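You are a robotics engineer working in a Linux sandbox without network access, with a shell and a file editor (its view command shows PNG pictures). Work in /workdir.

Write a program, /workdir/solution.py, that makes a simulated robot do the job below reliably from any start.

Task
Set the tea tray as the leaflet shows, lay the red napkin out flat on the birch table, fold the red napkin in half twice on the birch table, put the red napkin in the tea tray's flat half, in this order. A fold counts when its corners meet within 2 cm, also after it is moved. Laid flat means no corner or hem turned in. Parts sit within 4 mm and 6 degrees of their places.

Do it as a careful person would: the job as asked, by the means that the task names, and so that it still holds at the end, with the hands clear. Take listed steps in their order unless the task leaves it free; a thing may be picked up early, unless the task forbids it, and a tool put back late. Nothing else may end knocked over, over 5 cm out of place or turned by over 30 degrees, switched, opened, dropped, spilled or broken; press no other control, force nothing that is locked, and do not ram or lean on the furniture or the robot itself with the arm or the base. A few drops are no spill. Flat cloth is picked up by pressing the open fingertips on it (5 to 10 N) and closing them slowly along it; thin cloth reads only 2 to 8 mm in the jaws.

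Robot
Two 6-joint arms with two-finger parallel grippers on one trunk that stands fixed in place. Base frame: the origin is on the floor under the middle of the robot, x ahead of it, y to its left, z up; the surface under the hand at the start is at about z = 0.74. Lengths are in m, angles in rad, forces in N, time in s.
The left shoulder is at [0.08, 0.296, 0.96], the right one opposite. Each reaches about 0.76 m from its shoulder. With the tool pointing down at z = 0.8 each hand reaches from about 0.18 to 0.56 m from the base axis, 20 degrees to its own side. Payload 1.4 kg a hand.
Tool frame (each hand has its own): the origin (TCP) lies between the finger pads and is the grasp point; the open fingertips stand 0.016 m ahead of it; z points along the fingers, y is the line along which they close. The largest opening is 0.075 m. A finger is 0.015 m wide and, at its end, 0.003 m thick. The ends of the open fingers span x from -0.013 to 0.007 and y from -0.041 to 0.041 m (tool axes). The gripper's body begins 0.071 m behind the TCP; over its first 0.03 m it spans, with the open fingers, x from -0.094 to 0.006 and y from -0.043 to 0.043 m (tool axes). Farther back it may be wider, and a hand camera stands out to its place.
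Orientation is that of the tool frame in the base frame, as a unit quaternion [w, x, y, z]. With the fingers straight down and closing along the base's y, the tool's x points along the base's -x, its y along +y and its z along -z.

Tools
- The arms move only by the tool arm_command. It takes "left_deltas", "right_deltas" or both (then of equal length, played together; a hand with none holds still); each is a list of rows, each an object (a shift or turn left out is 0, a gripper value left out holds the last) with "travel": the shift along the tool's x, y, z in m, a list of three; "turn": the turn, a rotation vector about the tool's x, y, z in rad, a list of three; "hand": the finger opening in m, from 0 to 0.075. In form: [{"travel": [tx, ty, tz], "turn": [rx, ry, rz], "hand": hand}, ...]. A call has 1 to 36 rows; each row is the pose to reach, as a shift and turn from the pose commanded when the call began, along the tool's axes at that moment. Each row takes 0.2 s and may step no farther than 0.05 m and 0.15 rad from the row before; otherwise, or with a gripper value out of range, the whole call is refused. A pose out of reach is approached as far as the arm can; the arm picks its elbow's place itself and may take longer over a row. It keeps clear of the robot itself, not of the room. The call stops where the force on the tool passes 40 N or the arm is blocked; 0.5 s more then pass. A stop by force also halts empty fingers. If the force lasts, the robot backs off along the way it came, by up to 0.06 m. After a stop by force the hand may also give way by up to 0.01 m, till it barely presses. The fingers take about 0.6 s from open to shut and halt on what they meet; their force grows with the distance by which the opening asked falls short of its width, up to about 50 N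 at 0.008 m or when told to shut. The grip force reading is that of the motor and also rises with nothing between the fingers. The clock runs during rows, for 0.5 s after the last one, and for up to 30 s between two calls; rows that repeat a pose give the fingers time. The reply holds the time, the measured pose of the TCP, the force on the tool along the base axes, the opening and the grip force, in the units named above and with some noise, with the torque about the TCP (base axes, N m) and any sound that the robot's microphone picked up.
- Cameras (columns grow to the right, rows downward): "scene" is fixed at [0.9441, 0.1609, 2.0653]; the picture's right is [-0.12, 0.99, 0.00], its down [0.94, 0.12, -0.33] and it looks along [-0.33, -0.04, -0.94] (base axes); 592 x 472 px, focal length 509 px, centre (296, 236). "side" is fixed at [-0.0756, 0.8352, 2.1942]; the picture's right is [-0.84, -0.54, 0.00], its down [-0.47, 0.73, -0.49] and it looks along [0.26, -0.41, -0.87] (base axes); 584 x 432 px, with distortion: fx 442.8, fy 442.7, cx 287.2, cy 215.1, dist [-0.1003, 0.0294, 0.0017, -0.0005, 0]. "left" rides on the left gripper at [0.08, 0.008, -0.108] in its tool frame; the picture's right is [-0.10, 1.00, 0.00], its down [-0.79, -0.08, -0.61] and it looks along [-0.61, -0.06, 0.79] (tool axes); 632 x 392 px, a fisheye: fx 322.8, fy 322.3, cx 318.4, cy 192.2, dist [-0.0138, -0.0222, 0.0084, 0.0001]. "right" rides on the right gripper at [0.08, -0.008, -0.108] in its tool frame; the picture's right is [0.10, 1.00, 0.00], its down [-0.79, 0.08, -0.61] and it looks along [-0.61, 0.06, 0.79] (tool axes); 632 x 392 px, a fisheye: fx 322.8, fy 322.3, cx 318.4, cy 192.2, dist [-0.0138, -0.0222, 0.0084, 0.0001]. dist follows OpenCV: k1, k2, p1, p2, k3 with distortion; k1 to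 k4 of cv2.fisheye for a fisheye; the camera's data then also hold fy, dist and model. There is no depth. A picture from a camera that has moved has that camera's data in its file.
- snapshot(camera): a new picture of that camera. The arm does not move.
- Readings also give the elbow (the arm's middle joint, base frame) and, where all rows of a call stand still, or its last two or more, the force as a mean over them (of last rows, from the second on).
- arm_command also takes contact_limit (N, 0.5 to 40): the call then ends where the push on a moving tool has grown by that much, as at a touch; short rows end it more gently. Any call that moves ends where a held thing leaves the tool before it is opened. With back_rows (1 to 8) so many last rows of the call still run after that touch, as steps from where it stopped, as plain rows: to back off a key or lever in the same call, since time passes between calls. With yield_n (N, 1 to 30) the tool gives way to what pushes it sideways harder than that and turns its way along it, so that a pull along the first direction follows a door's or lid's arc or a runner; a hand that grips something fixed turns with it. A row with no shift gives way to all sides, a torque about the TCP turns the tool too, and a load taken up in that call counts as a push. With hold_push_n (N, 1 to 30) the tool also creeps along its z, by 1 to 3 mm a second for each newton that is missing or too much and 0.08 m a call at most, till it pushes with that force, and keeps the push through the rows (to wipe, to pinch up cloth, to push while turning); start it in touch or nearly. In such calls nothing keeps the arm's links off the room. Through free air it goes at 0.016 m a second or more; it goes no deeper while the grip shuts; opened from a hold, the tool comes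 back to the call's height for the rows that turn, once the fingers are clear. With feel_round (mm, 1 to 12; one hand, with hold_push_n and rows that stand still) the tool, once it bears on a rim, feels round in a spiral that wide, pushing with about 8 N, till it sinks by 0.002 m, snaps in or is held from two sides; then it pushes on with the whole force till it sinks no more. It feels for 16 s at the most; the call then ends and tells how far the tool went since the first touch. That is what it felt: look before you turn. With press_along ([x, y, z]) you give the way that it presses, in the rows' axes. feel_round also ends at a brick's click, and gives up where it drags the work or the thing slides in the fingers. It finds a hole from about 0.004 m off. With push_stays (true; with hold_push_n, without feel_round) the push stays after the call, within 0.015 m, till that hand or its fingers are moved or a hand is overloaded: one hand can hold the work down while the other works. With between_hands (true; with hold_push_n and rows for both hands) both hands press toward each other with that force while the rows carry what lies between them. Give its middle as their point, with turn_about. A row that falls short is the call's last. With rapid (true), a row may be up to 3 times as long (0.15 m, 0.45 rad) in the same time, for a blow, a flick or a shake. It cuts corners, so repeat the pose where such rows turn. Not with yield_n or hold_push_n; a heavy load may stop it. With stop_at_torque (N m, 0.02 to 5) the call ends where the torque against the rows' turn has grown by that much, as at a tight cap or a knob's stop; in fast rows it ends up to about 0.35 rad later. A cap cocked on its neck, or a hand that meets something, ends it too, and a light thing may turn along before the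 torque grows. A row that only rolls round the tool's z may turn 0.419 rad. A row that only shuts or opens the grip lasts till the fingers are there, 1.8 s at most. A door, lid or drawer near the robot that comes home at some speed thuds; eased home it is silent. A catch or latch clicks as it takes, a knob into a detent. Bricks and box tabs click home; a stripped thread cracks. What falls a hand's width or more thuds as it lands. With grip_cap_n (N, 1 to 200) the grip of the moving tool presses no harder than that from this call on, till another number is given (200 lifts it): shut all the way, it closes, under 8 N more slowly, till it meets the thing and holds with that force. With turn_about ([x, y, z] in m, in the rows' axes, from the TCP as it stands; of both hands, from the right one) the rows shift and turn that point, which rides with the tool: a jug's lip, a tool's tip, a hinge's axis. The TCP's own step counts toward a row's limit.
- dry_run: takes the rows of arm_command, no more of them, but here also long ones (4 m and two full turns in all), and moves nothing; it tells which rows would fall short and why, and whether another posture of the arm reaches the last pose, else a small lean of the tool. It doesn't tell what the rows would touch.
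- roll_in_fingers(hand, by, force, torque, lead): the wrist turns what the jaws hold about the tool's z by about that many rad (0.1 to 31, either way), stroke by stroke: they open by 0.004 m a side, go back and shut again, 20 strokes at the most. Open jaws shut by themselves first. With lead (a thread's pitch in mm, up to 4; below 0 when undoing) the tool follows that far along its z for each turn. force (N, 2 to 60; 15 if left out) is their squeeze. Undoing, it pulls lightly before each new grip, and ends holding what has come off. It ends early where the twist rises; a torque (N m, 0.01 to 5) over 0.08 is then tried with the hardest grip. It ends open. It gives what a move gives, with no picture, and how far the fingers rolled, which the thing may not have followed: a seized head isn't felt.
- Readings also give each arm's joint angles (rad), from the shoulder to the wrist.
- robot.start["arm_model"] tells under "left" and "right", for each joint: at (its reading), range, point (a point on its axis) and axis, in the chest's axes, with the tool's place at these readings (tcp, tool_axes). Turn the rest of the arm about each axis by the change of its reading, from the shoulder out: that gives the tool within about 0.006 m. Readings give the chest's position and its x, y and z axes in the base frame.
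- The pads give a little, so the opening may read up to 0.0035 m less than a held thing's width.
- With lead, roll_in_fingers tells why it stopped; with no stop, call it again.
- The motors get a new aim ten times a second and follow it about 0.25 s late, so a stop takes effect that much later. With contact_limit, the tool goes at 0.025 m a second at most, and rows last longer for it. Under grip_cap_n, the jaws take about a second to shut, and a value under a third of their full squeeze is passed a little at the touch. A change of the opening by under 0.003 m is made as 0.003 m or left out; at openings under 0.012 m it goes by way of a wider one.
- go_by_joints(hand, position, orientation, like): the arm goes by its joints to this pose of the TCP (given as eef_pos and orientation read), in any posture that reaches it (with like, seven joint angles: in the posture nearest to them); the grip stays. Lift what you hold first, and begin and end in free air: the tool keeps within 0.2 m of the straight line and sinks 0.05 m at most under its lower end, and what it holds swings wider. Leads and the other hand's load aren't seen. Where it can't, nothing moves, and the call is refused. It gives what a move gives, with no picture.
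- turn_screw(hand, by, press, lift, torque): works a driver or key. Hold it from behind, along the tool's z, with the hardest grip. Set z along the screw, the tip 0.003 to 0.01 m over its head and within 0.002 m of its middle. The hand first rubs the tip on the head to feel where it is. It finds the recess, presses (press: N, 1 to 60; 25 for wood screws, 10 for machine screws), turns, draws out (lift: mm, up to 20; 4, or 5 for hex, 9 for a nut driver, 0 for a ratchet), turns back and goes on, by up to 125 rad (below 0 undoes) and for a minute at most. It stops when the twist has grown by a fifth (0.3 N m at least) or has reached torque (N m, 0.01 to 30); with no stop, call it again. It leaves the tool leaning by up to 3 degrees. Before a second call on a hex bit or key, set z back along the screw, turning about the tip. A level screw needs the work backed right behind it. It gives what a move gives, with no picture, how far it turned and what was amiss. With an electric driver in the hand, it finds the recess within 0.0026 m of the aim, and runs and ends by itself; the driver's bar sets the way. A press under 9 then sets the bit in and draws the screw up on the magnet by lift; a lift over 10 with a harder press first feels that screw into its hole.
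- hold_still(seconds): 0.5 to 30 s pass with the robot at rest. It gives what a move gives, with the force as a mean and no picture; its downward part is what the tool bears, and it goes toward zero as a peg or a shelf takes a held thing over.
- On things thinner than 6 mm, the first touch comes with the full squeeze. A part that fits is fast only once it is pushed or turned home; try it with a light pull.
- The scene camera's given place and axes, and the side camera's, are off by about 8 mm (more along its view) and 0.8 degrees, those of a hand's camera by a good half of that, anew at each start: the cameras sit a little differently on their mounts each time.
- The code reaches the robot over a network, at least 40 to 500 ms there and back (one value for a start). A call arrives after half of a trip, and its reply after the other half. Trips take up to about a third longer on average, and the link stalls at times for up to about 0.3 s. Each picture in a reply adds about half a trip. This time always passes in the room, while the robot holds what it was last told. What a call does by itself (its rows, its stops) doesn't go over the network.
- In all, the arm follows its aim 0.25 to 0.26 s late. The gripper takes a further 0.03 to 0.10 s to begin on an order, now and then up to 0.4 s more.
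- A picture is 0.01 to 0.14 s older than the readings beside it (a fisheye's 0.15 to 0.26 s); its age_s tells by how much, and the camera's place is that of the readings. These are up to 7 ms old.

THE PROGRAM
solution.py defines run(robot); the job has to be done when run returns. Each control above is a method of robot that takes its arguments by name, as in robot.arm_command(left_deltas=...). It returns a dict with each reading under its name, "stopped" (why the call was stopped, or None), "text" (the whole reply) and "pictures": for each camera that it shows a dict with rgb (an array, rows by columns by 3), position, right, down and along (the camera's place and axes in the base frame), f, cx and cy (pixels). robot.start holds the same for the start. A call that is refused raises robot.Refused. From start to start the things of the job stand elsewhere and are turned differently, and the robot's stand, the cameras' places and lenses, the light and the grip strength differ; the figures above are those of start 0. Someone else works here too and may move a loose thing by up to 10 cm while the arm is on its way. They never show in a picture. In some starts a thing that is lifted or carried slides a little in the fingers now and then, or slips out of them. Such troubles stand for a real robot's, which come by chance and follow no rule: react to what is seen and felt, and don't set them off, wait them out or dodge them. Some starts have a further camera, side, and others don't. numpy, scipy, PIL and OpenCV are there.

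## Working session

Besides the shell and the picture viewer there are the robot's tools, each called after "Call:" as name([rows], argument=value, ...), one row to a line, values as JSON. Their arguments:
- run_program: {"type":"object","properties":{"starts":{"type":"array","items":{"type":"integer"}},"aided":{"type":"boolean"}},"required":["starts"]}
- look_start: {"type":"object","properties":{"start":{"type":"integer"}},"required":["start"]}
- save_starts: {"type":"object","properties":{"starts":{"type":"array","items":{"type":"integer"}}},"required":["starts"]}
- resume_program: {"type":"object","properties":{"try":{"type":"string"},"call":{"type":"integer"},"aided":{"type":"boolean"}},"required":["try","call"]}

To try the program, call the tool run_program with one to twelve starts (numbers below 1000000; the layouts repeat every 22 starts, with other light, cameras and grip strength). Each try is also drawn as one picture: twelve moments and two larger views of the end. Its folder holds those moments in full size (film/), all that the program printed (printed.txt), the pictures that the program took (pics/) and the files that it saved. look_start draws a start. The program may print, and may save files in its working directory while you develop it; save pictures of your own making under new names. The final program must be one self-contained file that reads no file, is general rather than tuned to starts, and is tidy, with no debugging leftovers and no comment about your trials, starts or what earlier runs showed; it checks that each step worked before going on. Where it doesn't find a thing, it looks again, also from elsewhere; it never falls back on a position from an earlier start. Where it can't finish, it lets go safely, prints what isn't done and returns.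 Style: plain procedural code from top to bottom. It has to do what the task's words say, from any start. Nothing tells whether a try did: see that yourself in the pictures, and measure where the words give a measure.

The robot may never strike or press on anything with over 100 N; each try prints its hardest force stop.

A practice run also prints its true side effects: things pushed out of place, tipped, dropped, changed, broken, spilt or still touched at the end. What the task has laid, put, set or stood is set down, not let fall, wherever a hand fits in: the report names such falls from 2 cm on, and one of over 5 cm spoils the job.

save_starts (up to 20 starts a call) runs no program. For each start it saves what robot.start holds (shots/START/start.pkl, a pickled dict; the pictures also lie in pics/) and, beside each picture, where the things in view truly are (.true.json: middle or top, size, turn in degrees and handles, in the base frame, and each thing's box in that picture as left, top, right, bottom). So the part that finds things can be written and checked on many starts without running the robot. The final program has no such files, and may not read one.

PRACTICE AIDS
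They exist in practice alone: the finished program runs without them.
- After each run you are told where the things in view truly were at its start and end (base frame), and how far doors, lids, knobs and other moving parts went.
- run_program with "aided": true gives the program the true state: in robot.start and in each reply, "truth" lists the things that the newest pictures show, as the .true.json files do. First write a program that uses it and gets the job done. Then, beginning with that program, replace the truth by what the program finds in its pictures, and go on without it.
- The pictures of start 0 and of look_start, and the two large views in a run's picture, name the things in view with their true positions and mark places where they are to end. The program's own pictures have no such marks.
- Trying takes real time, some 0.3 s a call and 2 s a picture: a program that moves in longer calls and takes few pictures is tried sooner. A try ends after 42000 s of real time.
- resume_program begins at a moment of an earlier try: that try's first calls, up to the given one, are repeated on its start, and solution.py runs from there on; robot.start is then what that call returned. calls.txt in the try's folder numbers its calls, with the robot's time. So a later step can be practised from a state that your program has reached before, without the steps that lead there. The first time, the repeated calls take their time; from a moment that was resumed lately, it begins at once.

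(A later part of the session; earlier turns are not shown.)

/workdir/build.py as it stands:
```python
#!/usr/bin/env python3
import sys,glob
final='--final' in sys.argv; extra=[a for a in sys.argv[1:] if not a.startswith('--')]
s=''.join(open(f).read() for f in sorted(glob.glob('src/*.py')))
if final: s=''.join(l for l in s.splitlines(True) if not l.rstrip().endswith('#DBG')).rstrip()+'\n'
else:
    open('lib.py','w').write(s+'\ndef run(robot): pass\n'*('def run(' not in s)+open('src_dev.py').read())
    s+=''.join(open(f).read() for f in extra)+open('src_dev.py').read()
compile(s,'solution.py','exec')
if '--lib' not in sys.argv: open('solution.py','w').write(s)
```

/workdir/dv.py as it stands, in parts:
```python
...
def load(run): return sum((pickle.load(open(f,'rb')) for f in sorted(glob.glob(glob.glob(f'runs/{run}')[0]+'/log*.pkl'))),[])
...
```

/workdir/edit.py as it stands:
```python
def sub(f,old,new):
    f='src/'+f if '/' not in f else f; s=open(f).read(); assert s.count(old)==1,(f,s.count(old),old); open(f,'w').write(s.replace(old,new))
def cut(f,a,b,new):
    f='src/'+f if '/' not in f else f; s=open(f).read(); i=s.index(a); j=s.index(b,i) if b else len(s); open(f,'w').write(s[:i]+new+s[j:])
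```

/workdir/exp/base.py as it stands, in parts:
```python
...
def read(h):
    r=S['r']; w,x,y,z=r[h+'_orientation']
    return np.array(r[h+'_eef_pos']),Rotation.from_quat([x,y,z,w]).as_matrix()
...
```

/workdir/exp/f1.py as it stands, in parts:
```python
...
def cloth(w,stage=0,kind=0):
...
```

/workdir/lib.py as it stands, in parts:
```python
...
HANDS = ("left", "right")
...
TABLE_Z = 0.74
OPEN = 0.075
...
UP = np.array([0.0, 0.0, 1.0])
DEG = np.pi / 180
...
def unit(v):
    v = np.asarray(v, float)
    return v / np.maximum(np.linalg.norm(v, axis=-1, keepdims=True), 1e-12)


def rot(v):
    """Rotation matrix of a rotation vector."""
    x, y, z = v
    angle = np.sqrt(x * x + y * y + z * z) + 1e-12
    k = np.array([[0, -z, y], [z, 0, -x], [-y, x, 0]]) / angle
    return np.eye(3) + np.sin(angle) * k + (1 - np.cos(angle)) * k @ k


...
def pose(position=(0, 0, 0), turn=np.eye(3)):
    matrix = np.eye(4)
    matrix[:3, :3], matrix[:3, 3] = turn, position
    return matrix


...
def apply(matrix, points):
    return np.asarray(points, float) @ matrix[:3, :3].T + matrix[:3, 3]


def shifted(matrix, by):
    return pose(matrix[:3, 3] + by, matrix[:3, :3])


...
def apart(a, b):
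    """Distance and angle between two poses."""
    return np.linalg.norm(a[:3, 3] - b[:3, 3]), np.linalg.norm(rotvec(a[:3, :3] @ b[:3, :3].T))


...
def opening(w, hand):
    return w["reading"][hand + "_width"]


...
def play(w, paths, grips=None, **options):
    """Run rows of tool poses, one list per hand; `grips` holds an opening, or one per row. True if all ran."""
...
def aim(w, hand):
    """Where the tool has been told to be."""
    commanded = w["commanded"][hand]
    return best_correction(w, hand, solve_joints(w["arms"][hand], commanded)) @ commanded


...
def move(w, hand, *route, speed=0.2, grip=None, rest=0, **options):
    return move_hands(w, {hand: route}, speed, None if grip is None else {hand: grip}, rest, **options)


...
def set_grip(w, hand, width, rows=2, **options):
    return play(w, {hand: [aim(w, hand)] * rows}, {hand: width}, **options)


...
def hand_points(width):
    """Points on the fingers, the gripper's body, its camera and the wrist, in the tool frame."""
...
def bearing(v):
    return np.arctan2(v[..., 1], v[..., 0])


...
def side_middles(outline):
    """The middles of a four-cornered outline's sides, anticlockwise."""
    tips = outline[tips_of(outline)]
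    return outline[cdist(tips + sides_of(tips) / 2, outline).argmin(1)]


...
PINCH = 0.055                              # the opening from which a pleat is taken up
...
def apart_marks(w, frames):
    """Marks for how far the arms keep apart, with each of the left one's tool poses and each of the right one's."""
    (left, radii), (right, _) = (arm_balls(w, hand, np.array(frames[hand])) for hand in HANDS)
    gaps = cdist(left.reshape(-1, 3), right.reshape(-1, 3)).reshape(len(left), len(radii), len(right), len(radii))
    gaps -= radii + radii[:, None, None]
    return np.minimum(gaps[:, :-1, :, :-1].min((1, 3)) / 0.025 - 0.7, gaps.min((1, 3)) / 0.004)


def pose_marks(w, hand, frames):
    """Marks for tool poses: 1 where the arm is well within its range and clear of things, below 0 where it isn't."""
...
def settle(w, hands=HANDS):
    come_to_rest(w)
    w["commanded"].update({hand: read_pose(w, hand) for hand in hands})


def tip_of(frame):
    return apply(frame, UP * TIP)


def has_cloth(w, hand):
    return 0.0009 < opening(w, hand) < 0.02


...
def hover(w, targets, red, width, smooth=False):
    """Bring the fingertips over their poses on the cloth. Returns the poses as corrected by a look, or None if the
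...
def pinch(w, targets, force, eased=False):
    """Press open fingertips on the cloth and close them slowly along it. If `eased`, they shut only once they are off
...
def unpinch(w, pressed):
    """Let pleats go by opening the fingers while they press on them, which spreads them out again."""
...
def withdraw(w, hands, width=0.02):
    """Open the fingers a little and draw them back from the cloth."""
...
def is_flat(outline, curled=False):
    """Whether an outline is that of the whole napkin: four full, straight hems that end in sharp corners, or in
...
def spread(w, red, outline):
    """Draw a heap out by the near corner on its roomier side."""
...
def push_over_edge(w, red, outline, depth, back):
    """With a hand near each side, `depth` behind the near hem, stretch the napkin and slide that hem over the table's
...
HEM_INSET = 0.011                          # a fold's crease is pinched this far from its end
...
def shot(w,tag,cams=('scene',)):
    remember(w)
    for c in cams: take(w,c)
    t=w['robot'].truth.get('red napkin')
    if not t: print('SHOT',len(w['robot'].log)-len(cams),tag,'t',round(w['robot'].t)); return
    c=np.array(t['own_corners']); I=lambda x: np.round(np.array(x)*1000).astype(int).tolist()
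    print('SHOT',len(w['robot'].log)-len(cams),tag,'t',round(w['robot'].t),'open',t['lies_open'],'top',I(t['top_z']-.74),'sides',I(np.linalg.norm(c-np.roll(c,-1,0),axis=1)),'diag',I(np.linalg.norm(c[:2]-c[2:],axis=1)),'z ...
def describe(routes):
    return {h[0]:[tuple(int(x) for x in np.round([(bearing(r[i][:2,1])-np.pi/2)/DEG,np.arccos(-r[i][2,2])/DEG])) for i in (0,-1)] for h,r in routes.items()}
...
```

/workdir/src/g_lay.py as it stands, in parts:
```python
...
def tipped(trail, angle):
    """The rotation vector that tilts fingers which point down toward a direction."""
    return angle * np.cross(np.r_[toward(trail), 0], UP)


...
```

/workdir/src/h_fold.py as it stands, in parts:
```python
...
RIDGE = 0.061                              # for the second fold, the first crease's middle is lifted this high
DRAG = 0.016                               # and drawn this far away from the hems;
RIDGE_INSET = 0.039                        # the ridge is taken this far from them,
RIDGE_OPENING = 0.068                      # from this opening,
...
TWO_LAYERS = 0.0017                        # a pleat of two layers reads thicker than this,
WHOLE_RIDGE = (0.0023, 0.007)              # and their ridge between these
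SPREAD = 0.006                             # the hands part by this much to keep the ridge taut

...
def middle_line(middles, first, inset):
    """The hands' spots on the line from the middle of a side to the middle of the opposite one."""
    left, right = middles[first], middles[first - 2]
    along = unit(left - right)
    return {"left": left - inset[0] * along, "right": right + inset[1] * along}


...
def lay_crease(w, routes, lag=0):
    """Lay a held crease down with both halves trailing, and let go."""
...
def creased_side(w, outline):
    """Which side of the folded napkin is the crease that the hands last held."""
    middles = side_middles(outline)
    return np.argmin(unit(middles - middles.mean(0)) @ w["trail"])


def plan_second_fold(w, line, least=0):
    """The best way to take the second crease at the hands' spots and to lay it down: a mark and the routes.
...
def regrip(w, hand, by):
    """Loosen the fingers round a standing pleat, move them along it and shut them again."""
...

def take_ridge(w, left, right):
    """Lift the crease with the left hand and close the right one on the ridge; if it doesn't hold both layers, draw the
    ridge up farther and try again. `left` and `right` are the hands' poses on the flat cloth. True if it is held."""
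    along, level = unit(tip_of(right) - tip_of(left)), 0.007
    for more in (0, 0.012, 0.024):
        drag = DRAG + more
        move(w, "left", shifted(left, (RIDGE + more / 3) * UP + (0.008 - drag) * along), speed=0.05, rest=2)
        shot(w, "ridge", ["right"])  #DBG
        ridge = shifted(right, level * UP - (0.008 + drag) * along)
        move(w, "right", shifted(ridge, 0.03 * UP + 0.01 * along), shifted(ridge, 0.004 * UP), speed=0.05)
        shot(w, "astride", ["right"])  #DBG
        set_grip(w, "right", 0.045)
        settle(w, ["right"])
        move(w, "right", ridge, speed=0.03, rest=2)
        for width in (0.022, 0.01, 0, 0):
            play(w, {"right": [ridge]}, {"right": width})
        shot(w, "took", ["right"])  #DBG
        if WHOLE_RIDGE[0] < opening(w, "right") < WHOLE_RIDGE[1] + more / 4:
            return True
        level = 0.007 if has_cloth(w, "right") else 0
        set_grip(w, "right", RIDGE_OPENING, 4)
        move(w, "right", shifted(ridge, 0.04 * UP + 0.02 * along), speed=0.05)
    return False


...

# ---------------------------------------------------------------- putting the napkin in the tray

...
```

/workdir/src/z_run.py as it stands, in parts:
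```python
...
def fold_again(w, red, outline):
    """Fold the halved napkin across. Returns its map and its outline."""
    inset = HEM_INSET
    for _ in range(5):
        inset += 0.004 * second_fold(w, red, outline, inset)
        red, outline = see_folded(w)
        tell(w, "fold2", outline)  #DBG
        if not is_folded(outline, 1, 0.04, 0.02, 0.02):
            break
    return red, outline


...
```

```bash
cd /workdir && python3 - <<'E'
from edit import *
sub('h_fold.py','''WHOLE_RIDGE = (0.0023, 0.007)              # and their ridge between these
''','''WHOLE_RIDGE = 0.0023                       # their ridge thicker than this,
JAMMED = 0.005                             # and one whose top stands crosswise in the fingers thicker than this
''')
cut('h_fold.py','def take_ridge','# ---------------------------------------------------------------- putting','''def close_on_ridge(w, ridge):
    """Shut the right hand on the ridge. If its top stands crosswise and keeps the fingers apart, so that the inner layer
    would drop out, shut them again from a slant, which tips it over."""
    tip, outward = tip_of(ridge), bearing(w["trail"]) + np.pi / 2
    for slant in np.array([0, 20, 35, 10]) * DEG:
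        if slant:
            set_grip(w, "right", 0.04, 4)
        frame = pose(tip + 0.015 * slant * UP, rot(tipped(outward, slant))) @ shifted(ridge, -tip)
        move(w, "right", frame, speed=0.03, rest=2)
        for width in (0.022, 0.01, 0, 0):
            play(w, {"right": [frame]}, {"right": width})
        shot(w, "took", ["right"])  #DBG
        if opening(w, "right") < JAMMED:
            return


def take_ridge(w, left, right):
    """Lift the crease with the left hand and close the right one on the ridge; if it holds only one layer, draw the
    ridge up farther and try again. `left` and `right` are the hands' poses on the flat cloth. True if it is held."""
    along = unit(tip_of(right) - tip_of(left))
    for more in (0, 0.012, 0.024):
        move(w, "left", shifted(left, (RIDGE + more / 3) * UP + (0.008 - DRAG - more) * along), speed=0.05, rest=2)
        shot(w, "ridge", ["right"])  #DBG
        ridge = shifted(right, 0.007 * UP - (0.008 + DRAG + more) * along)
        move(w, "right", shifted(ridge, 0.03 * UP + 0.01 * along), shifted(ridge, 0.004 * UP), speed=0.05)
        set_grip(w, "right", 0.045)
        settle(w, ["right"])
        close_on_ridge(w, ridge)
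        if opening(w, "right") > WHOLE_RIDGE:
            return True
        if not has_cloth(w, "right"):
            break
        set_grip(w, "right", RIDGE_OPENING, 4)
        move(w, "right", shifted(ridge, 0.04 * UP + 0.02 * along), speed=0.05)
    return False


def put_crease_back(w, pressed, along):
    """Lower the lifted crease, far enough from the hems for the cloth to lie flat, and spread its pleat again."""
    withdraw(w, ["right"])
    frame, width = pressed["left"]
    unpinch(w, {"left": (shifted(frame, ((tip_of(aim(w, "left")) - tip_of(frame)) @ along - 0.016) * along), width)})
    withdraw(w, ["left"])


def second_fold(w, red, outline, inset, width):
    """Fold the halved napkin across. Fingers pressed on its open side would take up the top layer only, so the left
    hand takes a pleat of that `width` in the middle of the crease, `inset` from it, and lifts it; the right one takes
    the ridge that this raises in both layers.

    True if the left hand closed on nothing.
    """
    line = middle_line(side_middles(outline), creased_side(w, outline), (inset, RIDGE_INSET))
    mark, routes = plan_second_fold(w, line)
    print("  fold", round(mark, 2), routes and describe(routes))  #DBG
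    targets = routes and hover(w, {hand: route[0] for hand, route in routes.items()}, red, width, True)
    if not targets:
        return False
    left, right = (targets[hand] for hand in HANDS)
    along = unit(tip_of(right) - tip_of(left))
    move(w, "right", shifted(right, 0.06 * UP + 0.03 * along), speed=0.08, grip=RIDGE_OPENING)
    pressed = pinch(w, {"left": left}, 9)
    for _ in range(2):
        if has_cloth(w, "left") and opening(w, "left") < TWO_LAYERS:
            regrip(w, "left", -0.007 * along - 0.001 * UP)
            left = shifted(left, -0.007 * along)
    if not has_cloth(w, "left"):
        withdraw(w, HANDS)
        return True
    if take_ridge(w, left, right):
        spare = apart(left, targets["left"])[0]
        routes["left"] = [shifted(own, spare * unit(tip_of(own) - tip_of(other))) for own, other in zip(*routes.values())]
        lay_crease(w, routes)
    else:
        put_crease_back(w, pressed, along)
    return False


''')
sub('z_run.py','''    for _ in range(5):
        inset += 0.004 * second_fold(w, red, outline, inset)
''','''    for width in (PINCH, PINCH + 0.01, OPEN, PINCH, OPEN):
        inset += 0.004 * second_fold(w, red, outline, inset, width)
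''')
E
grep -n "def tipped" -A4 src/*.py | cut -d- -f3-; grep -n "def set_grip" -A4 src/*.py | cut -d- -f3-; ./build.py --lib; cat src/g_lay.py; python3 t94.py 145_start469,145_start470,145_start472,145_start473 12 0.5 flat,fold1,fold2
```

```text
src/g_lay.py:45:def tipped(trail, angle):
    """The rotation vector that tilts fingers which point down toward a direction."""
    return angle * np.cross(np.r_[toward(trail), 0], UP)


src/a_base.py:276:def set_grip(w, hand, width, rows=2, **options):
    return play(w, {hand: [aim(w, hand)] * rows}, {hand: width}, **options)


def make_world(robot):


# ---------------------------------------------------------------- laying the napkin flat

MIDDLE = -0.295                            # the napkin is worked on this far from the table's middle line
LAYING = [(0.1, 0, 0.05), (0.4, 0.115, 0.16), (0.7, 0.23, 0.23), (1, 0.355, 0.255), (1, 0.275, 0.18), (1, 0.195, 0.1),
          (1, 0.12, 0.06), (1, 0.057, 0.048), (1, 0, 0)]


def table_spot(w, ahead, aside):
    """A spot given by its distance from the table's near edge and from its middle line."""
    return apply(on_table(w["places"]["table"]), (ahead - TABLE[0], aside, 0))[:2]


def table_coords(w, spots):
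    """The distances of spots from the table's near edge and from its middle line."""
    return turned(np.asarray(spots) - w["places"]["table"][:2], -w["places"]["table"][2]) + (TABLE[0], 0)


def rim_of(middle, angle, halves):
    """Points round a rectangle."""
    points = grid((1, 0.25), (1, 0.25))
    return middle + turned(points[np.abs(points).max(1) == 1] * halves, angle)


def free_room(w, spots):
    """How far some spots keep from the tray, the drying board and the leaflet; and from the table's edges."""
    tray, board, table = (turned(spots - w["places"][name][:2], -w["places"][name][2]) for name in ("tray", "board", "table"))
    things = [np.max(np.abs(tray) - TRAY, -1), np.max(np.abs(board) - BOARD, -1), np.max((0, -0.18) - table, -1)]
    return np.min(things), np.min(np.array(TABLE) - np.abs(table))


def crease_spots(middle, across, reach):
    """The hands' spots on a line: the left hand's to the left, as seen along the direction `across`."""
    return {hand: middle + side * reach * toward(across + np.pi / 2) for hand, side in zip(HANDS, (1, -1))}


def taking_mark(w, spots, closing):
    """How well the hands can pinch the cloth at their spots, closing in a direction."""
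    askew = {hand: (hand in spots) * (8 * wrapped(TURNS, np.pi) ** 2 + SLIDING) for hand in HANDS}
    which, _, marks = stances(w, spots, {hand: closing for hand in spots}, askew)
    return np.max(np.where(marks > 0, marks, -np.inf) - np.add.outer(*(askew[hand][which[hand]] for hand in HANDS)) / 2)


def tipped(trail, angle):
    """The rotation vector that tilts fingers which point down toward a direction."""
    return angle * np.cross(np.r_[toward(trail), 0], UP)


def plan_lay(w, spots, closings):
    """The best way to hang the napkin up by spots on two opposite hems, whichever hand takes which, and to draw it over
    the table toward the near edge: a mark and the routes."""
    plans, ahead = [], w["places"]["table"][2]
    for hands in (HANDS, HANDS[::-1]):
        taken = dict(zip(hands, spots))
        turn = wrapped(ahead - bearing(taken["left"] - taken["right"]) + np.pi / 2)
        choices = [(-0.3 * (hands != HANDS) - 3 * abs(aside) - 0.3 * abs(tip_over),
                    crease_spots(table_spot(w, -0.012, MIDDLE + aside), ahead, SIDE / 2 - 0.015),
                    {hand: ahead for hand in HANDS}, turn, toward(ahead), tipped(ahead, tip_over), LAYING)
                   for aside, tip_over in grid((0.02, 0.02), (30 * DEG, 15 * DEG))]
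        plans.append(plan_carry(w, taken, dict(zip(hands, closings)), choices, (4, 4, 1, 0.5), 0.032))
    return max(plans, key=lambda plan: plan[0])


def lay_by_hem(w, red, routes):
    """Hang the napkin up and draw it down onto the table; and if enough of it lies there to hold the rest, on over the
    near edge, so that the end beyond the fingers falls open. False if it couldn't be taken."""
    if not take_cloth(w, red, routes, 7):
        return False
    along = unit(routes["left"][-1][:3, 3] - routes["right"][-1][:3, 3])
    slack = {hand: route[:1] + [shifted(step, -0.02 * side * along) for step in route[1:-1]]
             for (hand, route), side in zip(sorted(routes.items()), (1, -1))}
    held = carry(w, slack, 0.15, 0.014)
    rows = map_axes(w)[0] > table_spot(w, 0.13, MIDDLE)[0]
    lying = np.sum(red_map(w, take(w, w["fixed"][0]))[rows] > 0) * CELL ** 2 / SIDE
    print("  lying", held, round(lying * 1000))  #DBG
    share = np.clip((lying - 0.06) / 0.03, 0.15, 1) if held else 0.15
    ends = {hand: shifted(route[-1], (aim(w, hand) - route[-2])[:3, 3] + (1 - share) * (route[-2] - route[-1])[:3, 3] * (1, 1, 0))
            for hand, route in routes.items()}
    move_hands(w, {hand: [between(aim(w, hand), shifted(end, 0.025 * UP), 0.8), end] for hand, end in ends.items()}, 0.08, rest=2)
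    shot(w, "laid", HANDS)  #DBG
    withdraw(w, HANDS, 0.03)
    return True


def full_square(outline):
    """The corners that the napkin would have if all of its outline that isn't turned in stayed where it is."""
    def corners_of(x):
        return x[:2] + np.array([(0, 0), (1, 0), (1, 1), (0, 1)]) @ toward(x[2:]) * SIDE

    def misfit(x):
        gaps = beyond(corners_of(x), outline) / 0.003
        return np.r_[np.where(gaps > 0, gaps / 2, np.tanh(gaps / 2)), (x[3] - x[2] - np.pi / 2) / DEG / 2]

    corners = four_corners(outline)
    starts = [np.r_[corner, angle, angle + np.pi / 2] for corner, side in zip(corners, bearing(sides_of(corners)))
              for angle in (side, side - 8 * DEG)]
    return corners_of(min((least_squares(misfit, start, max_nfev=30) for start in starts), key=lambda found: found.cost).x)


def is_flat(outline, curled=False):
    """Whether an outline is that of the whole napkin: four full, straight hems that end in sharp corners, or in
    `curled` ones, which stand up a little and so look blunt."""
    corners = four_corners(outline)
    sharp = corner_marks(outline)[0][(tips_of(outline)[:, None] + np.arange(-4, 5)) % len(outline)].max(1)
    return (max(cdist(corners, outline).min(1).max(), np.abs(beyond(corners, outline)).max()) < 0.0135 + 0.002 * curled
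            and (curled or sharp.min() > 0.16) and np.linalg.norm(sides_of(corners), axis=1).min() > SIDE - 0.011)


def side_is_flat(outline, facing):
    """Whether the side of an outline that faces a direction is full and straight, with square corners."""
    corners = four_corners(outline)
    corners = np.roll(corners, -np.argmax((corners + sides_of(corners) / 2) @ toward(facing)), 0)
    sides, points = sides_of(corners), outline[beyond(corners[:2], outline) < 0.08]
    return (np.linalg.norm(sides[0]) > SIDE - 0.016 and cdist(corners[:2], outline).min(1).max() < 0.018
            and np.abs(beyond(corners, points)).max() < 0.016 and np.abs(unit(sides[[1, 3]]) @ unit(sides[0])).max() < 0.2)


def near_side(w, outline):
    """The left and the right end of the side that is nearest to the robot."""
    points = full_square(outline) if area_of(outline) > 0.75 * SIDE ** 2 else outline
    ahead, aside = table_coords(w, points).T
    return np.array([points[np.argmax(side * aside - 1.2 * ahead)] for side in (1, -1)])


def spread(w, red, outline):
    """Draw a heap out by the near corner on its roomier side."""
    marks, inward = corner_marks(outline)
    ahead, aside = table_coords(w, outline).T
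    side = np.sign(MIDDLE - aside.mean())
    corner = max(likely_corners(outline), key=lambda index: marks[index] + 8 * (side * aside[index] - ahead[index]))
    path = [outline[corner] + 0.028 * toward(inward[corner]), table_spot(w, 0.075, MIDDLE - 0.025 + 0.17 * side)]
    slide(w, red, [{hand: path} for hand in HANDS])


def push_over_edge(w, red, outline, depth, back):
    """With a hand near each side, `depth` behind the near hem, stretch the napkin and slide that hem over the table's
    edge, where what is turned under falls open. With `back`, draw it up again."""
    ends, options = near_side(w, outline), []
    along = unit(ends[0] - ends[1])
    behind, aside = cross(outline - ends.mean(0), along), (outline - ends.mean(0)) @ along
    for depth in depth - np.array([0, 0.02, 0.04]):
        gaps = np.abs(behind - min(depth, 0.7 * behind.max()))
        sides = aside[gaps < gaps.min() + 0.004]
        sides = np.array([sides.max() - 0.04, sides.min() + 0.04])
        stretch = np.clip(0.12 - (sides[0] - sides[1]) / 2, 0.005, 0.03)
        options.append({hand: [ends.mean(0) + side * along + depth * turned(along, -np.pi / 2)]
                        + [table_spot(w, ahead, MIDDLE + side + sign * stretch) for ahead in [0.03] + back * [depth + 0.04]]
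                        for hand, side, sign in zip(HANDS, sides, (1, -1))})
    return slide(w, red, options)


def draw_up(w, red, outline, dip):
    """Take the napkin near its far side, let `dip` of its length down over the table's edge, and draw it up again."""
    ahead, aside = table_coords(w, outline).T
    far = ahead[np.abs(aside - aside.mean()) < 0.045]
    far, corners = far[far > far.mean()].min(), four_corners(outline)
    askew = wrapped(bearing(sides_of(corners)[np.argmax((corners + sides_of(corners) / 2)[:, 0])]), np.pi / 2)
    askew *= area_of(outline) > 0.7 * SIDE ** 2
    paths = [[table_spot(w, far - inset, aside.mean()), table_spot(w, max(0.04, min(far, SIDE - dip if dip else far) - inset), aside.mean()),
              table_spot(w, min(SIDE + 0.03, far + 0.115) - inset, MIDDLE + 0.02)] for inset in (0.055, 0.08, 0.105)]
    slide(w, red, [{"right": path} for path in paths], [np.pi / 2 + askew, np.pi / 2, np.pi / 2])


def lay_by_best_hem(w, red, outline, hems, inset):
    """Lay the napkin by one of `hems`, each a mark and two indices of its outline. False if none could be taken.

    The fingers take the hems on either side of it, clear of the corners, whose tips would stay bent.
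    """
    best = (-np.inf, None)
    for mark, first, second in hems[:4]:
        stretches = outline[(np.array([[first], [second]]) + np.outer((-1, 1), np.arange(12, 39))) % len(outline)]
        closings = bearing(stretches[:, -1] - stretches[:, 0])
        worth, routes = plan_lay(w, stretches.mean(1) + inset * toward(closings + (-np.pi / 2, np.pi / 2)), closings)
        print("  hem", round(mark, 2), np.round(table_coords(w, outline[[first, second]]), 2).tolist(), round(worth, 2), routes and describe(routes))  #DBG
        if worth > -1.2:
            best = max(best, (worth + 4 * mark, routes), key=lambda plan: plan[0])
    return bool(best[1]) and lay_by_hem(w, red, best[1])


def shift_napkin(w, red, outline, middle, turn):
    """Slide the napkin till its middle is at a spot, and turn it, with a hand on each side."""
    corners = four_corners(outline)
    centre, way = corners.mean(0), middle - corners.mean(0)
    side = np.argmax(sides_of(corners)[:, 1])
    along = sides_of(corners)[side] / 2 - 0.04 * unit(sides_of(corners)[side])
    lead = np.clip(cross(unit(along), way) / 0.15, -0.3, 0.3) * sides_of(corners)[(side + 1) % 4]
    slide(w, red, [{hand: [centre + spot, middle + turned(spot, turn)]
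                    for hand, spot in zip(HANDS, (lead + share * along, lead - share * along))} for share in (1, 0.7)])


def turn_napkin(w, red, outline, sense):
    """Give the spread napkin a quarter turn, anticlockwise if `sense` is 1, in two slides with a hand on each side."""
    turn = sense * np.pi / 4
    for _ in range(2):
        centres = np.linspace(outline.mean(0), table_spot(w, 0.185, MIDDLE - 0.01), 3)
        radius = cdist(centres[:1], outline).min() - 0.028
        slide(w, red, [{hand: centres + side * share * radius * toward(np.pi / 2 + lead + np.array([-0.5, 0, 0.5]) * turn)
                        for hand, side in zip(HANDS, (1, -1))} for share in (1, 0.75) for lead in (0, 20 * DEG)])
        red, outline = see_napkin(w)
        shot(w, "turn", w["fixed"][:1])  #DBG
        askew = w["places"]["table"][2] - bearing(sides_of(full_square(outline))[0])
        turn = sense * min(sense * askew % (np.pi / 2), 60 * DEG)


def needed_turn(outline):
    """1 if a fairly spread napkin is turned in only at its far left corner or its left side, -1 if at the right, else 0."""
    corners, area = four_corners(outline), area_of(outline) / SIDE ** 2
    (ahead, aside), missing = (corners - corners.mean(0)).T, cdist(corners, outline).min(1)
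    blunt = np.argmax(missing * (ahead > 0))
    if missing[blunt] > 0.0135 and area > 0.92:
        return np.sign(aside[blunt])
    right, far, left = (int(side_is_flat(outline, facing * np.pi / 2)) for facing in (-1, 0, 1))
    return (right - left) * (area > 0.7 and not far)


def shake_out(w, red, spot):
    """Lift the napkin by its top layer at a spot, so that its folds fall open, and draw it down again. True if it was."""
    trails = w["places"]["table"][2] + np.array([-45, 45]) * DEG
    choices = [(0, table_spot(w, 0.09, MIDDLE - 0.15 * np.sin(trail)), trail) for trail in trails]
    steps = [(0.1, 0, 0.05), (0.5, 0.12, 0.2), (1, 0.24, 0.3), (1, 0.12, 0.15), (1, 0, 0)]
    _, routes = max((plan_carry(w, {hand: spot}, {hand: 0}, [(worth, {hand: end}, {hand: 0}, 0, toward(trail), 0 * UP, steps)
                                                             for worth, end, trail in choices], (0, 0, 0.3, 0.05), 0.015)
                     for hand in HANDS), key=lambda plan: plan[0])
    print("  shake", round(_, 2), routes and describe(routes))  #DBG
    if not routes or not take_cloth(w, red, routes, 6):
        return False
    carry(w, routes, 0.15)
    withdraw(w, list(routes), 0.03)
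    return True


def stroke_corner(w, red, outline):
    """Press shut fingertips on the cloth behind its bluntest corner: one holds it while the other strokes the corner down."""
    corners = full_square(outline)
    blunt = cdist(corners, outline).min(1).argmax()
    inward = bearing(corners[blunt - 2] - corners[blunt])
    spots = corners[blunt] + np.outer((0.05, 0.01), toward(inward))
    mark, routes = max((plan_slide(w, {hand: spots}, [inward] * 2) for hand in HANDS), key=lambda plan: plan[0])
    print("  stroke", round(mark, 2), describe(routes), np.round(cdist(corners, outline).min(1) * 1000), table_coords(w, corners[blunt]))  #DBG
    hand, = routes
    targets = mark > -0.3 and hover(w, {hand: routes[hand][0]}, red, STROKE, True)
    if targets:
        press(w, targets, 4)
        tip, tilt, widths = tip_of(aim(w, hand)), pose(turn=rot(tipped(inward, -3.5 * DEG))), np.linspace(0, 0.056, 11)
        shot(w, "stroke", [hand])  #DBG
        poses = near_poses(shifted(aim(w, hand), -tip), np.outer(-0.008 - 0.55 * widths, np.r_[toward(inward), 0]))
        play(w, {hand: pose(tip) @ tilt @ poses}, {hand: STROKE + widths})
        shot(w, "stroke", [hand])  #DBG
        withdraw(w, [hand])
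        shot(w, "stroke", [hand])  #DBG


def lay_flat(w):
    """Lay the napkin out till it is flat. Returns its map and its outline."""
    done = []
    for _ in range(36):
        red, outline = see_napkin(w)
        area = area_of(outline) / SIDE ** 2
        since = done[len(done) - done[::-1].index("lay"):] if "lay" in done else done
        overhangs, far_side_flat = table_coords(w, outline)[:, 0].min() < 0.004, area > 0.55 and side_is_flat(outline, 0)
        sense, doubled = needed_turn(outline), area < 0.84 and not overhangs
        shot(w, "flat", w["fixed"][:1]); checkpoint(w, "flat%d" % _); corners = four_corners(outline)  #DBG
        print("FLAT", done[-1:], round(area, 3), np.round(np.linalg.norm(sides_of(corners), axis=1) * 1000), np.round(cdist(corners, outline).min(1) * 1000), round(np.abs(beyond(corners, outline)).max() * 1000), "far flat", far_side_flat)  #DBG
        if not overhangs and is_flat(outline, done.count("dip") > 1 and since.count("stroke") > 1):
            return red, outline
        if not overhangs and is_flat(outline, True) and since.count("stroke") < 2:
            stroke_corner(w, red, outline)
            done.append("stroke")
        elif done[-1:] == ["push"] or far_side_flat and (done[-1:] == ["lay"] or doubled and since.count("dip") < 3):
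            draw_up(w, red, outline, 0.12 + 0.025 * ("dip" in since) + 0.035 * doubled)
            done.append("dip")
        elif overhangs and done[-1:] != ["spread"] and done[-3:] != ["draw"] * 3:
            draw_up(w, red, outline, 0)
            done.append("draw")
        elif area < 0.42 and "spread" not in since[-2:]:
            spread(w, red, outline)
            done.append("spread")
        elif sense and since.count("turn") < 2 and (area > 0.92 or sense < 0 or "lay" in done):
            turn_napkin(w, red, outline, sense)
            done.append("turn")
        elif far_side_flat and not doubled and since.count("push") < 2 + since.count("turn"):
            push_over_edge(w, red, outline, 0.085, False)
            done.append("push")
        elif done[-1:] in (["comb"], ["draw"], ["dip"]):
            laid = lay_by_best_hem(w, red, outline, likely_hems(outline), 0.015 + 0.006 * ("miss" in since))
            done.append("lay" if laid else "miss")
        else:
            push_over_edge(w, red, outline, 0.12, True)
            done.append("comb")
    raise RuntimeError("the napkin could not be laid flat")
```

View /workdir/v/a.png

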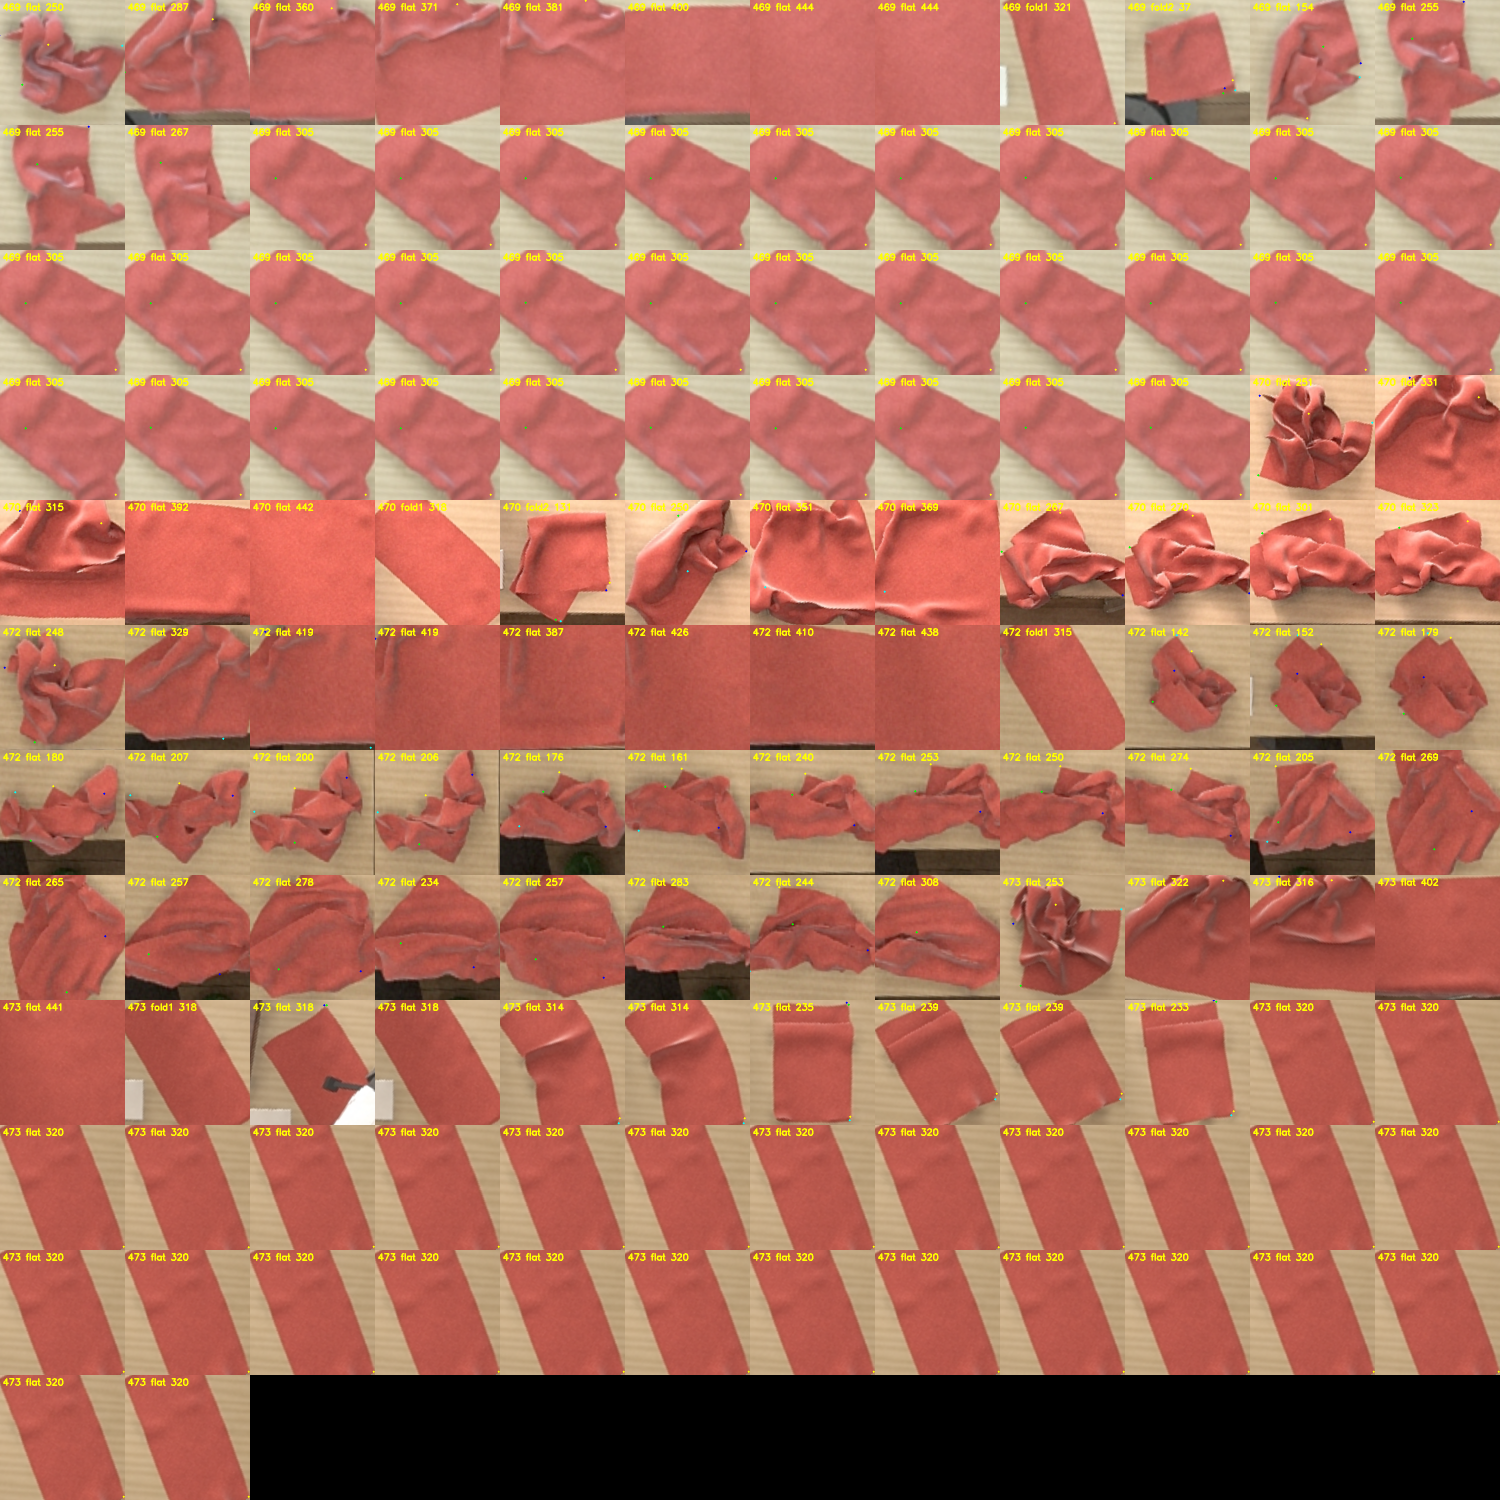

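```bash
cd /workdir; for s in 469 473; do echo == $s; grep -E "^FLAT|slide|hem |open|shake|!!" runs/145_start$s/dbg.txt | grep -v SHOT | tail -8 | cut -c1-230; done; echo; awk '/BAD second/{p=1} p' runs/145_start473/dbg.txt | grep -E "^FLAT|  open|shake|pinch|!!" | head -12 | cut -c1-200; for s in 472 470 468 464; do echo == $s; awk '/BAD second/{p=1} p' runs/145_start$s/dbg.txt | grep -E "^FLAT|  open|shake|BAD" | awk '{printf "%s %s %s; ", $1=="FLAT"?"":$1,$2,$3}' | tr -d "[]'"; echo; done
```

```text
== 469
  hem 0.28 [[0.2, -0.57], [0.32, -0.36]] -inf None
  hem 0.13 [[0.04, -0.45], [0.2, -0.57]] -inf None
FLAT ['miss'] 0.481 [192. 248. 143. 320.] [25.  1.  0. 17.] 22 far flat False
  slide -inf {'l': [(90, 40), (90, 40)], 'r': [(90, 10), (90, 10)]} {'l': [[0.15, -0.39], [0.03, -0.2], [0.16, -0.2]], 'r': [[0.19, -0.53], [0.03, -0.41], [0.16, -0.41]]}
FLAT ['comb'] 0.481 [191. 248. 143. 320.] [25.  1.  1. 17.] 22 far flat False
  hem 0.28 [[0.24, -0.25], [0.04, -0.45]] -inf None
  hem 0.25 [[0.2, -0.57], [0.32, -0.36]] -inf None
  hem 0.12 [[0.04, -0.45], [0.2, -0.57]] -inf None
== 473
FLAT ['comb'] 0.495 [154. 309. 153. 312.] [7. 7. 6. 5.] 5 far flat False
  hem 0.53 [[0.06, -0.52], [0.35, -0.41]] -inf None
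  hem 0.41 [[0.29, -0.27], [0.01, -0.39]] -inf None
FLAT ['miss'] 0.495 [154. 309. 153. 312.] [8. 7. 6. 5.] 5 far flat False
  slide -inf {'l': [(90, 40), (90, 40)], 'r': [(75, 0), (75, 0)]} {'l': [[0.14, -0.38], [0.03, -0.23], [0.16, -0.23]], 'r': [[0.16, -0.45], [0.03, -0.36], [0.16, -0.36]]}
FLAT ['comb'] 0.495 [154. 309. 153. 312.] [7. 7. 6. 5.] 5 far flat False
  hem 0.56 [[0.06, -0.52], [0.35, -0.41]] -inf None
  hem 0.39 [[0.3, -0.27], [0.01, -0.39]] -inf None

  open -0.35 {'l': [(-90, 40), (-76, 40)], 'r': [(75, 40), (89, 30)]}
  !! 677 1241.3 ['right hand out of reach, approached as far as the arm can: row 21 (row 21: the arm would meet the other arm; short by 0.014 m and 0.0 rad)']
  !! 678 1242.5 ['left hand out of reach, approached as far as the arm can: row 1 (row 1: the arm would meet the other arm; short by 0.006 m and 0.0 rad)']
  !! 679 1244.0 ['right hand out of reach, approached as far as the arm can: row 3 (row 3: the arm is stretched; short by 0.004 m and 0.0 rad)']
  !! 680 1246.0 ["right hand out of reach, approached as far as the arm can: row 4 (row 4: the arm can't take that pose from this posture; short by 0.009 m and 0.0 rad)"]
  !! 684 1253.9 ['right hand out of reach, approached as far as the arm can: row 6 (row 6: the arm would meet the other arm; short by 0.011 m and 0.0 rad)']
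  !! 685 1255.0 ['left hand out of reach, approached as far as the arm can: row 1 (row 1: the arm would meet the other arm; short by 0.008 m and 0.0 rad)']
  !! 686 1257.0 ["right hand out of reach, approached as far as the arm can: row 5 (row 5: the arm can't take that pose from this posture; short by 0.008 m and 0.0 rad)"]
  !! 688 1261.3 ['right hand out of reach, approached as far as the arm can: row 6 (row 6: the arm would meet the other arm; short by 0.017 m and 0.0 rad)']
  !! 689 1263.3 ['stopped in row 5 (left hand): the arm was blocked (arm near the other arm); the commanded pose is now the measured one']
  !! 690 1264.9 ['left hand out of reach, approached as far as the arm can: row 3 (row 3: the arm would meet the other arm; short by 0.02 m and 0.0 rad)']
  !! 691 1266.1 ['left hand out of reach, approached as far as the arm can: row 1 (row 1: the arm would meet the other arm; short by 0.007 m and 0.0 rad)']
== 472
BAD second fold; open -0.59 {l:; open -0.59 {l:; shake 0.98 {r:;   0.199;  spread 0.228;  comb 0.261;  lay 0.228;  draw 0.233;  spread 0.237;  comb 0.222;  lay 0.214;  draw 0.264;  spread 0.27;  comb 0.326;  draw 0.301;  spread 0.329;  comb 0.303;  draw 0.503;  draw 0.521;  lay 0.406;  draw 0.553;  lay 0.444;  draw 0.515;  lay 0.337;  draw 0.331;  spread 0.482; 
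== 470
BAD second fold; shake 1.0 {r:;   0.348;  spread 0.631;  comb 0.77;  lay 0.304;  draw 0.304;  spread 0.332;  comb 0.369; 
== 468
BAD second fold; open -0.46 {r:;   0.321;  draw 0.328;  spread 0.335;  comb 0.384;  lay 0.517;  draw 0.805;  draw 0.815;  turn 0.506;  comb 0.696;  draw 0.796;  miss 0.796;  comb 0.94;  push 0.833;  dip 0.989;  draw 0.974; BAD first fold; open -0.4 {l:; open -0.4 {l:; shake 0.82 {r:;   0.334;  spread 0.425;  comb 0.512;  draw 0.51;  lay 0.624;  dip 0.93;  draw 0.986;  turn 0.948;  turn 0.854;  comb 0.99;  stroke 0.99;  stroke 0.99;  push 0.849;  dip 1.002;  draw 0.987;  push 0.839;  dip 0.975;  draw 0.993;  push 0.831;  dip 0.969;  draw 0.983;  push 0.831;  dip 0.963;  draw 0.98;  lay 0.694;  dip 1.007;  draw 0.97;  turn 0.799;  comb 0.848;  lay 0.729;  dip 0.997; 
== 464
BAD second fold; shake 1.0 {l:;   0.3;  spread 0.347;  comb 0.432;  draw 0.407;  spread 0.42;  comb 0.443;  lay 0.717;  dip 0.982; 
```

```bash
cd /workdir && python3 - <<'E'
from edit import *
sub('g_lay.py','''            push_over_edge(w, red, outline, 0.12, True)
            done.append("comb")
''','''            if not push_over_edge(w, red, outline, 0.12, True):
                spread(w, red, outline)
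            done.append("comb")
''')
sub('g_lay.py','''            return red, outline
        if not overhangs and is_flat(outline, True) and''','''            return red, outline
        if w["reading"]["t"] > PATIENCE:
            break
        if not overhangs and is_flat(outline, True) and''')
sub('g_lay.py','''LAYING = [''','''PATIENCE = 2900                            # after so many seconds of the job, laying it flat is given up
PATIENCE = 1300  #DBG
LAYING = [''')
E
./build.py && python3 -c "import ast;ast.parse(open('solution.py').read())" && sed -n '/^def play/,/^def set_grip/p' src/a_base.py; cat > t171.py <<'E'
# dry check of the new fold-2 code paths with a stub robot
from dv import *
import lib
C=pickle.load(open('halves.pkl','rb'))
for k,(w,o) in C.items():
    if k[0][9:] not in('464','470','416','472','468','400'): continue
    line=middle_line(side_middles(o),creased_side(w,o),(HEM_INSET,RIDGE_INSET)); m,R=plan_second_fold(w,line)
    left,right=R['left'][0],R['right'][0]; along=unit(tip_of(right)-tip_of(left))
    ridge=shifted(right,0.007*UP-(0.008+DRAG)*along); tip=tip_of(ridge); out=bearing(w['trail'])+np.pi/2
    F=np.array([pose(tip+0.015*s*UP,rot(tipped(out,s)))@shifted(ridge,-tip) for s in np.array([0,20,35,10])*DEG])
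    print(k[0][9:],pose_marks(w,'right',F).round(1),apart_marks(w,{'left':[shifted(left,RIDGE*UP-.008*along)],'right':F}).round(1),[round((apply(f,hand_points(.04))[:,2].min()-TABLE_Z)*1000) for f in F])
E
python3 t171.py
```

```text
def play(w, paths, grips=None, **options):
    """Run rows of tool poses, one list per hand; `grips` holds an opening, or one per row. True if all ran."""
    count = max(len(path) for path in paths.values())
    for first in range(0, count, 36):
        rows = {}
        for hand, path in paths.items():
            rows[hand + "_deltas"] = []
            origin = inverse(w["commanded"][hand])
            for index in range(first, min(first + 36, count)):
                w["commanded"][hand] = rolled_back(w["arms"][hand], as_read(w, hand, path[min(index, len(path) - 1)]))
                step = origin @ w["commanded"][hand]
                row = {"travel": step[:3, 3].tolist(), "turn": rotvec(step[:3, :3]).tolist()}
                if grips and hand in grips:
                    row["hand"] = float(np.clip(np.broadcast_to(grips[hand], count)[index], 0, OPEN))
                rows[hand + "_deltas"].append(row)
        w["reading"] = w["robot"].arm_command(**rows, **options)
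        cut_short = bool(w["reading"]["stopped"]) or "out of reach" in w["reading"]["text"]
        if cut_short or "hold_push_n" in options:
            for hand in paths:
                w["commanded"][hand] = read_pose(w, hand)
        if cut_short:
            return False
    return True


def aim(w, hand):
    """Where the tool has been told to be."""
    commanded = w["commanded"][hand]
    return best_correction(w, hand, solve_joints(w["arms"][hand], commanded)) @ commanded


def rows_along(routes, speed):
    """Rows that lead each hand through its list of poses, in step, with a soft start and end."""
    legs = [max(max(apart(a, b)[0] / speed, apart(a, b)[1] / min(0.6, 5 * speed)) for a, b in pairs) + 1e-6
            for pairs in zip(*[zip(route, route[1:]) for route in routes.values()])]
    marks = np.r_[0, np.cumsum(legs)]
    count = int(np.ceil(marks[-1] / 0.2))
    pace = np.r_[0.5, np.ones(count - 1), 0.5] if count > 1 else np.ones(1)
    steps = np.interp(np.cumsum(pace) / pace.sum() * marks[-1], marks, np.arange(len(marks)))
    legs = np.minimum(steps.astype(int), len(legs) - 1)
    return {hand: [between(route[leg], route[leg + 1], step - leg) for step, leg in zip(steps, legs)]
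            for hand, route in routes.items()}


def move_hands(w, routes, speed=0.2, grips=None, rest=0, **options):
    """Move one or both hands through their lists of poses."""
    paths = rows_along({hand: [aim(w, hand)] + list(route) for hand, route in routes.items()}, speed)
    return play(w, {hand: path + path[-1:] * rest for hand, path in paths.items()}, grips, **options)


def move(w, hand, *route, speed=0.2, grip=None, rest=0, **options):
    return move_hands(w, {hand: route}, speed, None if grip is None else {hand: grip}, rest, **options)


def come_to_rest(w):
    """Wait till the soft joints have stopped creeping."""
    for _ in range(5):
        before = [read_pose(w, hand) for hand in HANDS]
        w["reading"] = w["robot"].hold_still(seconds=0.5)
        if max(apart(a, read_pose(w, hand))[0] for a, hand in zip(before, HANDS)) < 0.0003:
            break


def sink_to(w, hand, target, **options):
    """Go down to a pose and rest there. Friction leaves the joints off their aim, by the same amount after each
    such descent, so from here on the reading is taken for the aim."""
    done = move(w, hand, target, speed=0.04, **options)
    come_to_rest(w)
    w["commanded"][hand] = read_pose(w, hand)
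    print("    sunk", np.round((hand_pose(w, hand)[:3, 3] - target[:3, 3]) * 1000, 1))  #DBG
    return done


def come_down(w, hand, target, grip=None):
    """Reach a pose in free air from above, with every joint coming from the same side as the last time."""
    aside = 0.008 * unit(np.cross(UP, target[:3, 3] - w["arms"][hand]["base"]))
    move(w, hand, shifted(target, 0.012 * UP + aside), shifted(target, 0.012 * UP), speed=0.06, grip=grip)
    return sink_to(w, hand, target)


def set_grip(w, hand, width, rows=2, **options):
400 [1. 1. 1. 1.] [[1.6 1.7 2.  1.6]] [7, 5, 4, 6]
416 [1.  0.7 0.6 0.9] [[1.3 1.3 1.6 1.2]] [7, 5, 4, 6]
464 [ 1.   0.7 -0.1  1. ] [[1.6 1.9 2.4 1.6]] [7, 5, -1, 6]
464 [1.  1.  0.6 1. ] [[1.3 1.6 2.3 1.4]] [8, 5, 4, 6]
468 [0.4 1.  1.  1. ] [[0.6 0.6 1.  0.5]] [8, 5, 4, 6]
468 [-0.8  0.8  0.1  1. ] [[1.3 1.4 2.3 1.2]] [7, 5, 1, 6]
468 [0.8 1.  1.  1. ] [[2.  2.1 2.1 2. ]] [7, 4, 4, 6]
470 [1. 1. 1. 1.] [[0.5 0.8 1.7 0.5]] [8, 5, 4, 6]
472 [0.8 1.  1.  1. ] [[1.  1.1 1.5 1. ]] [7, 5, 4, 6]
```

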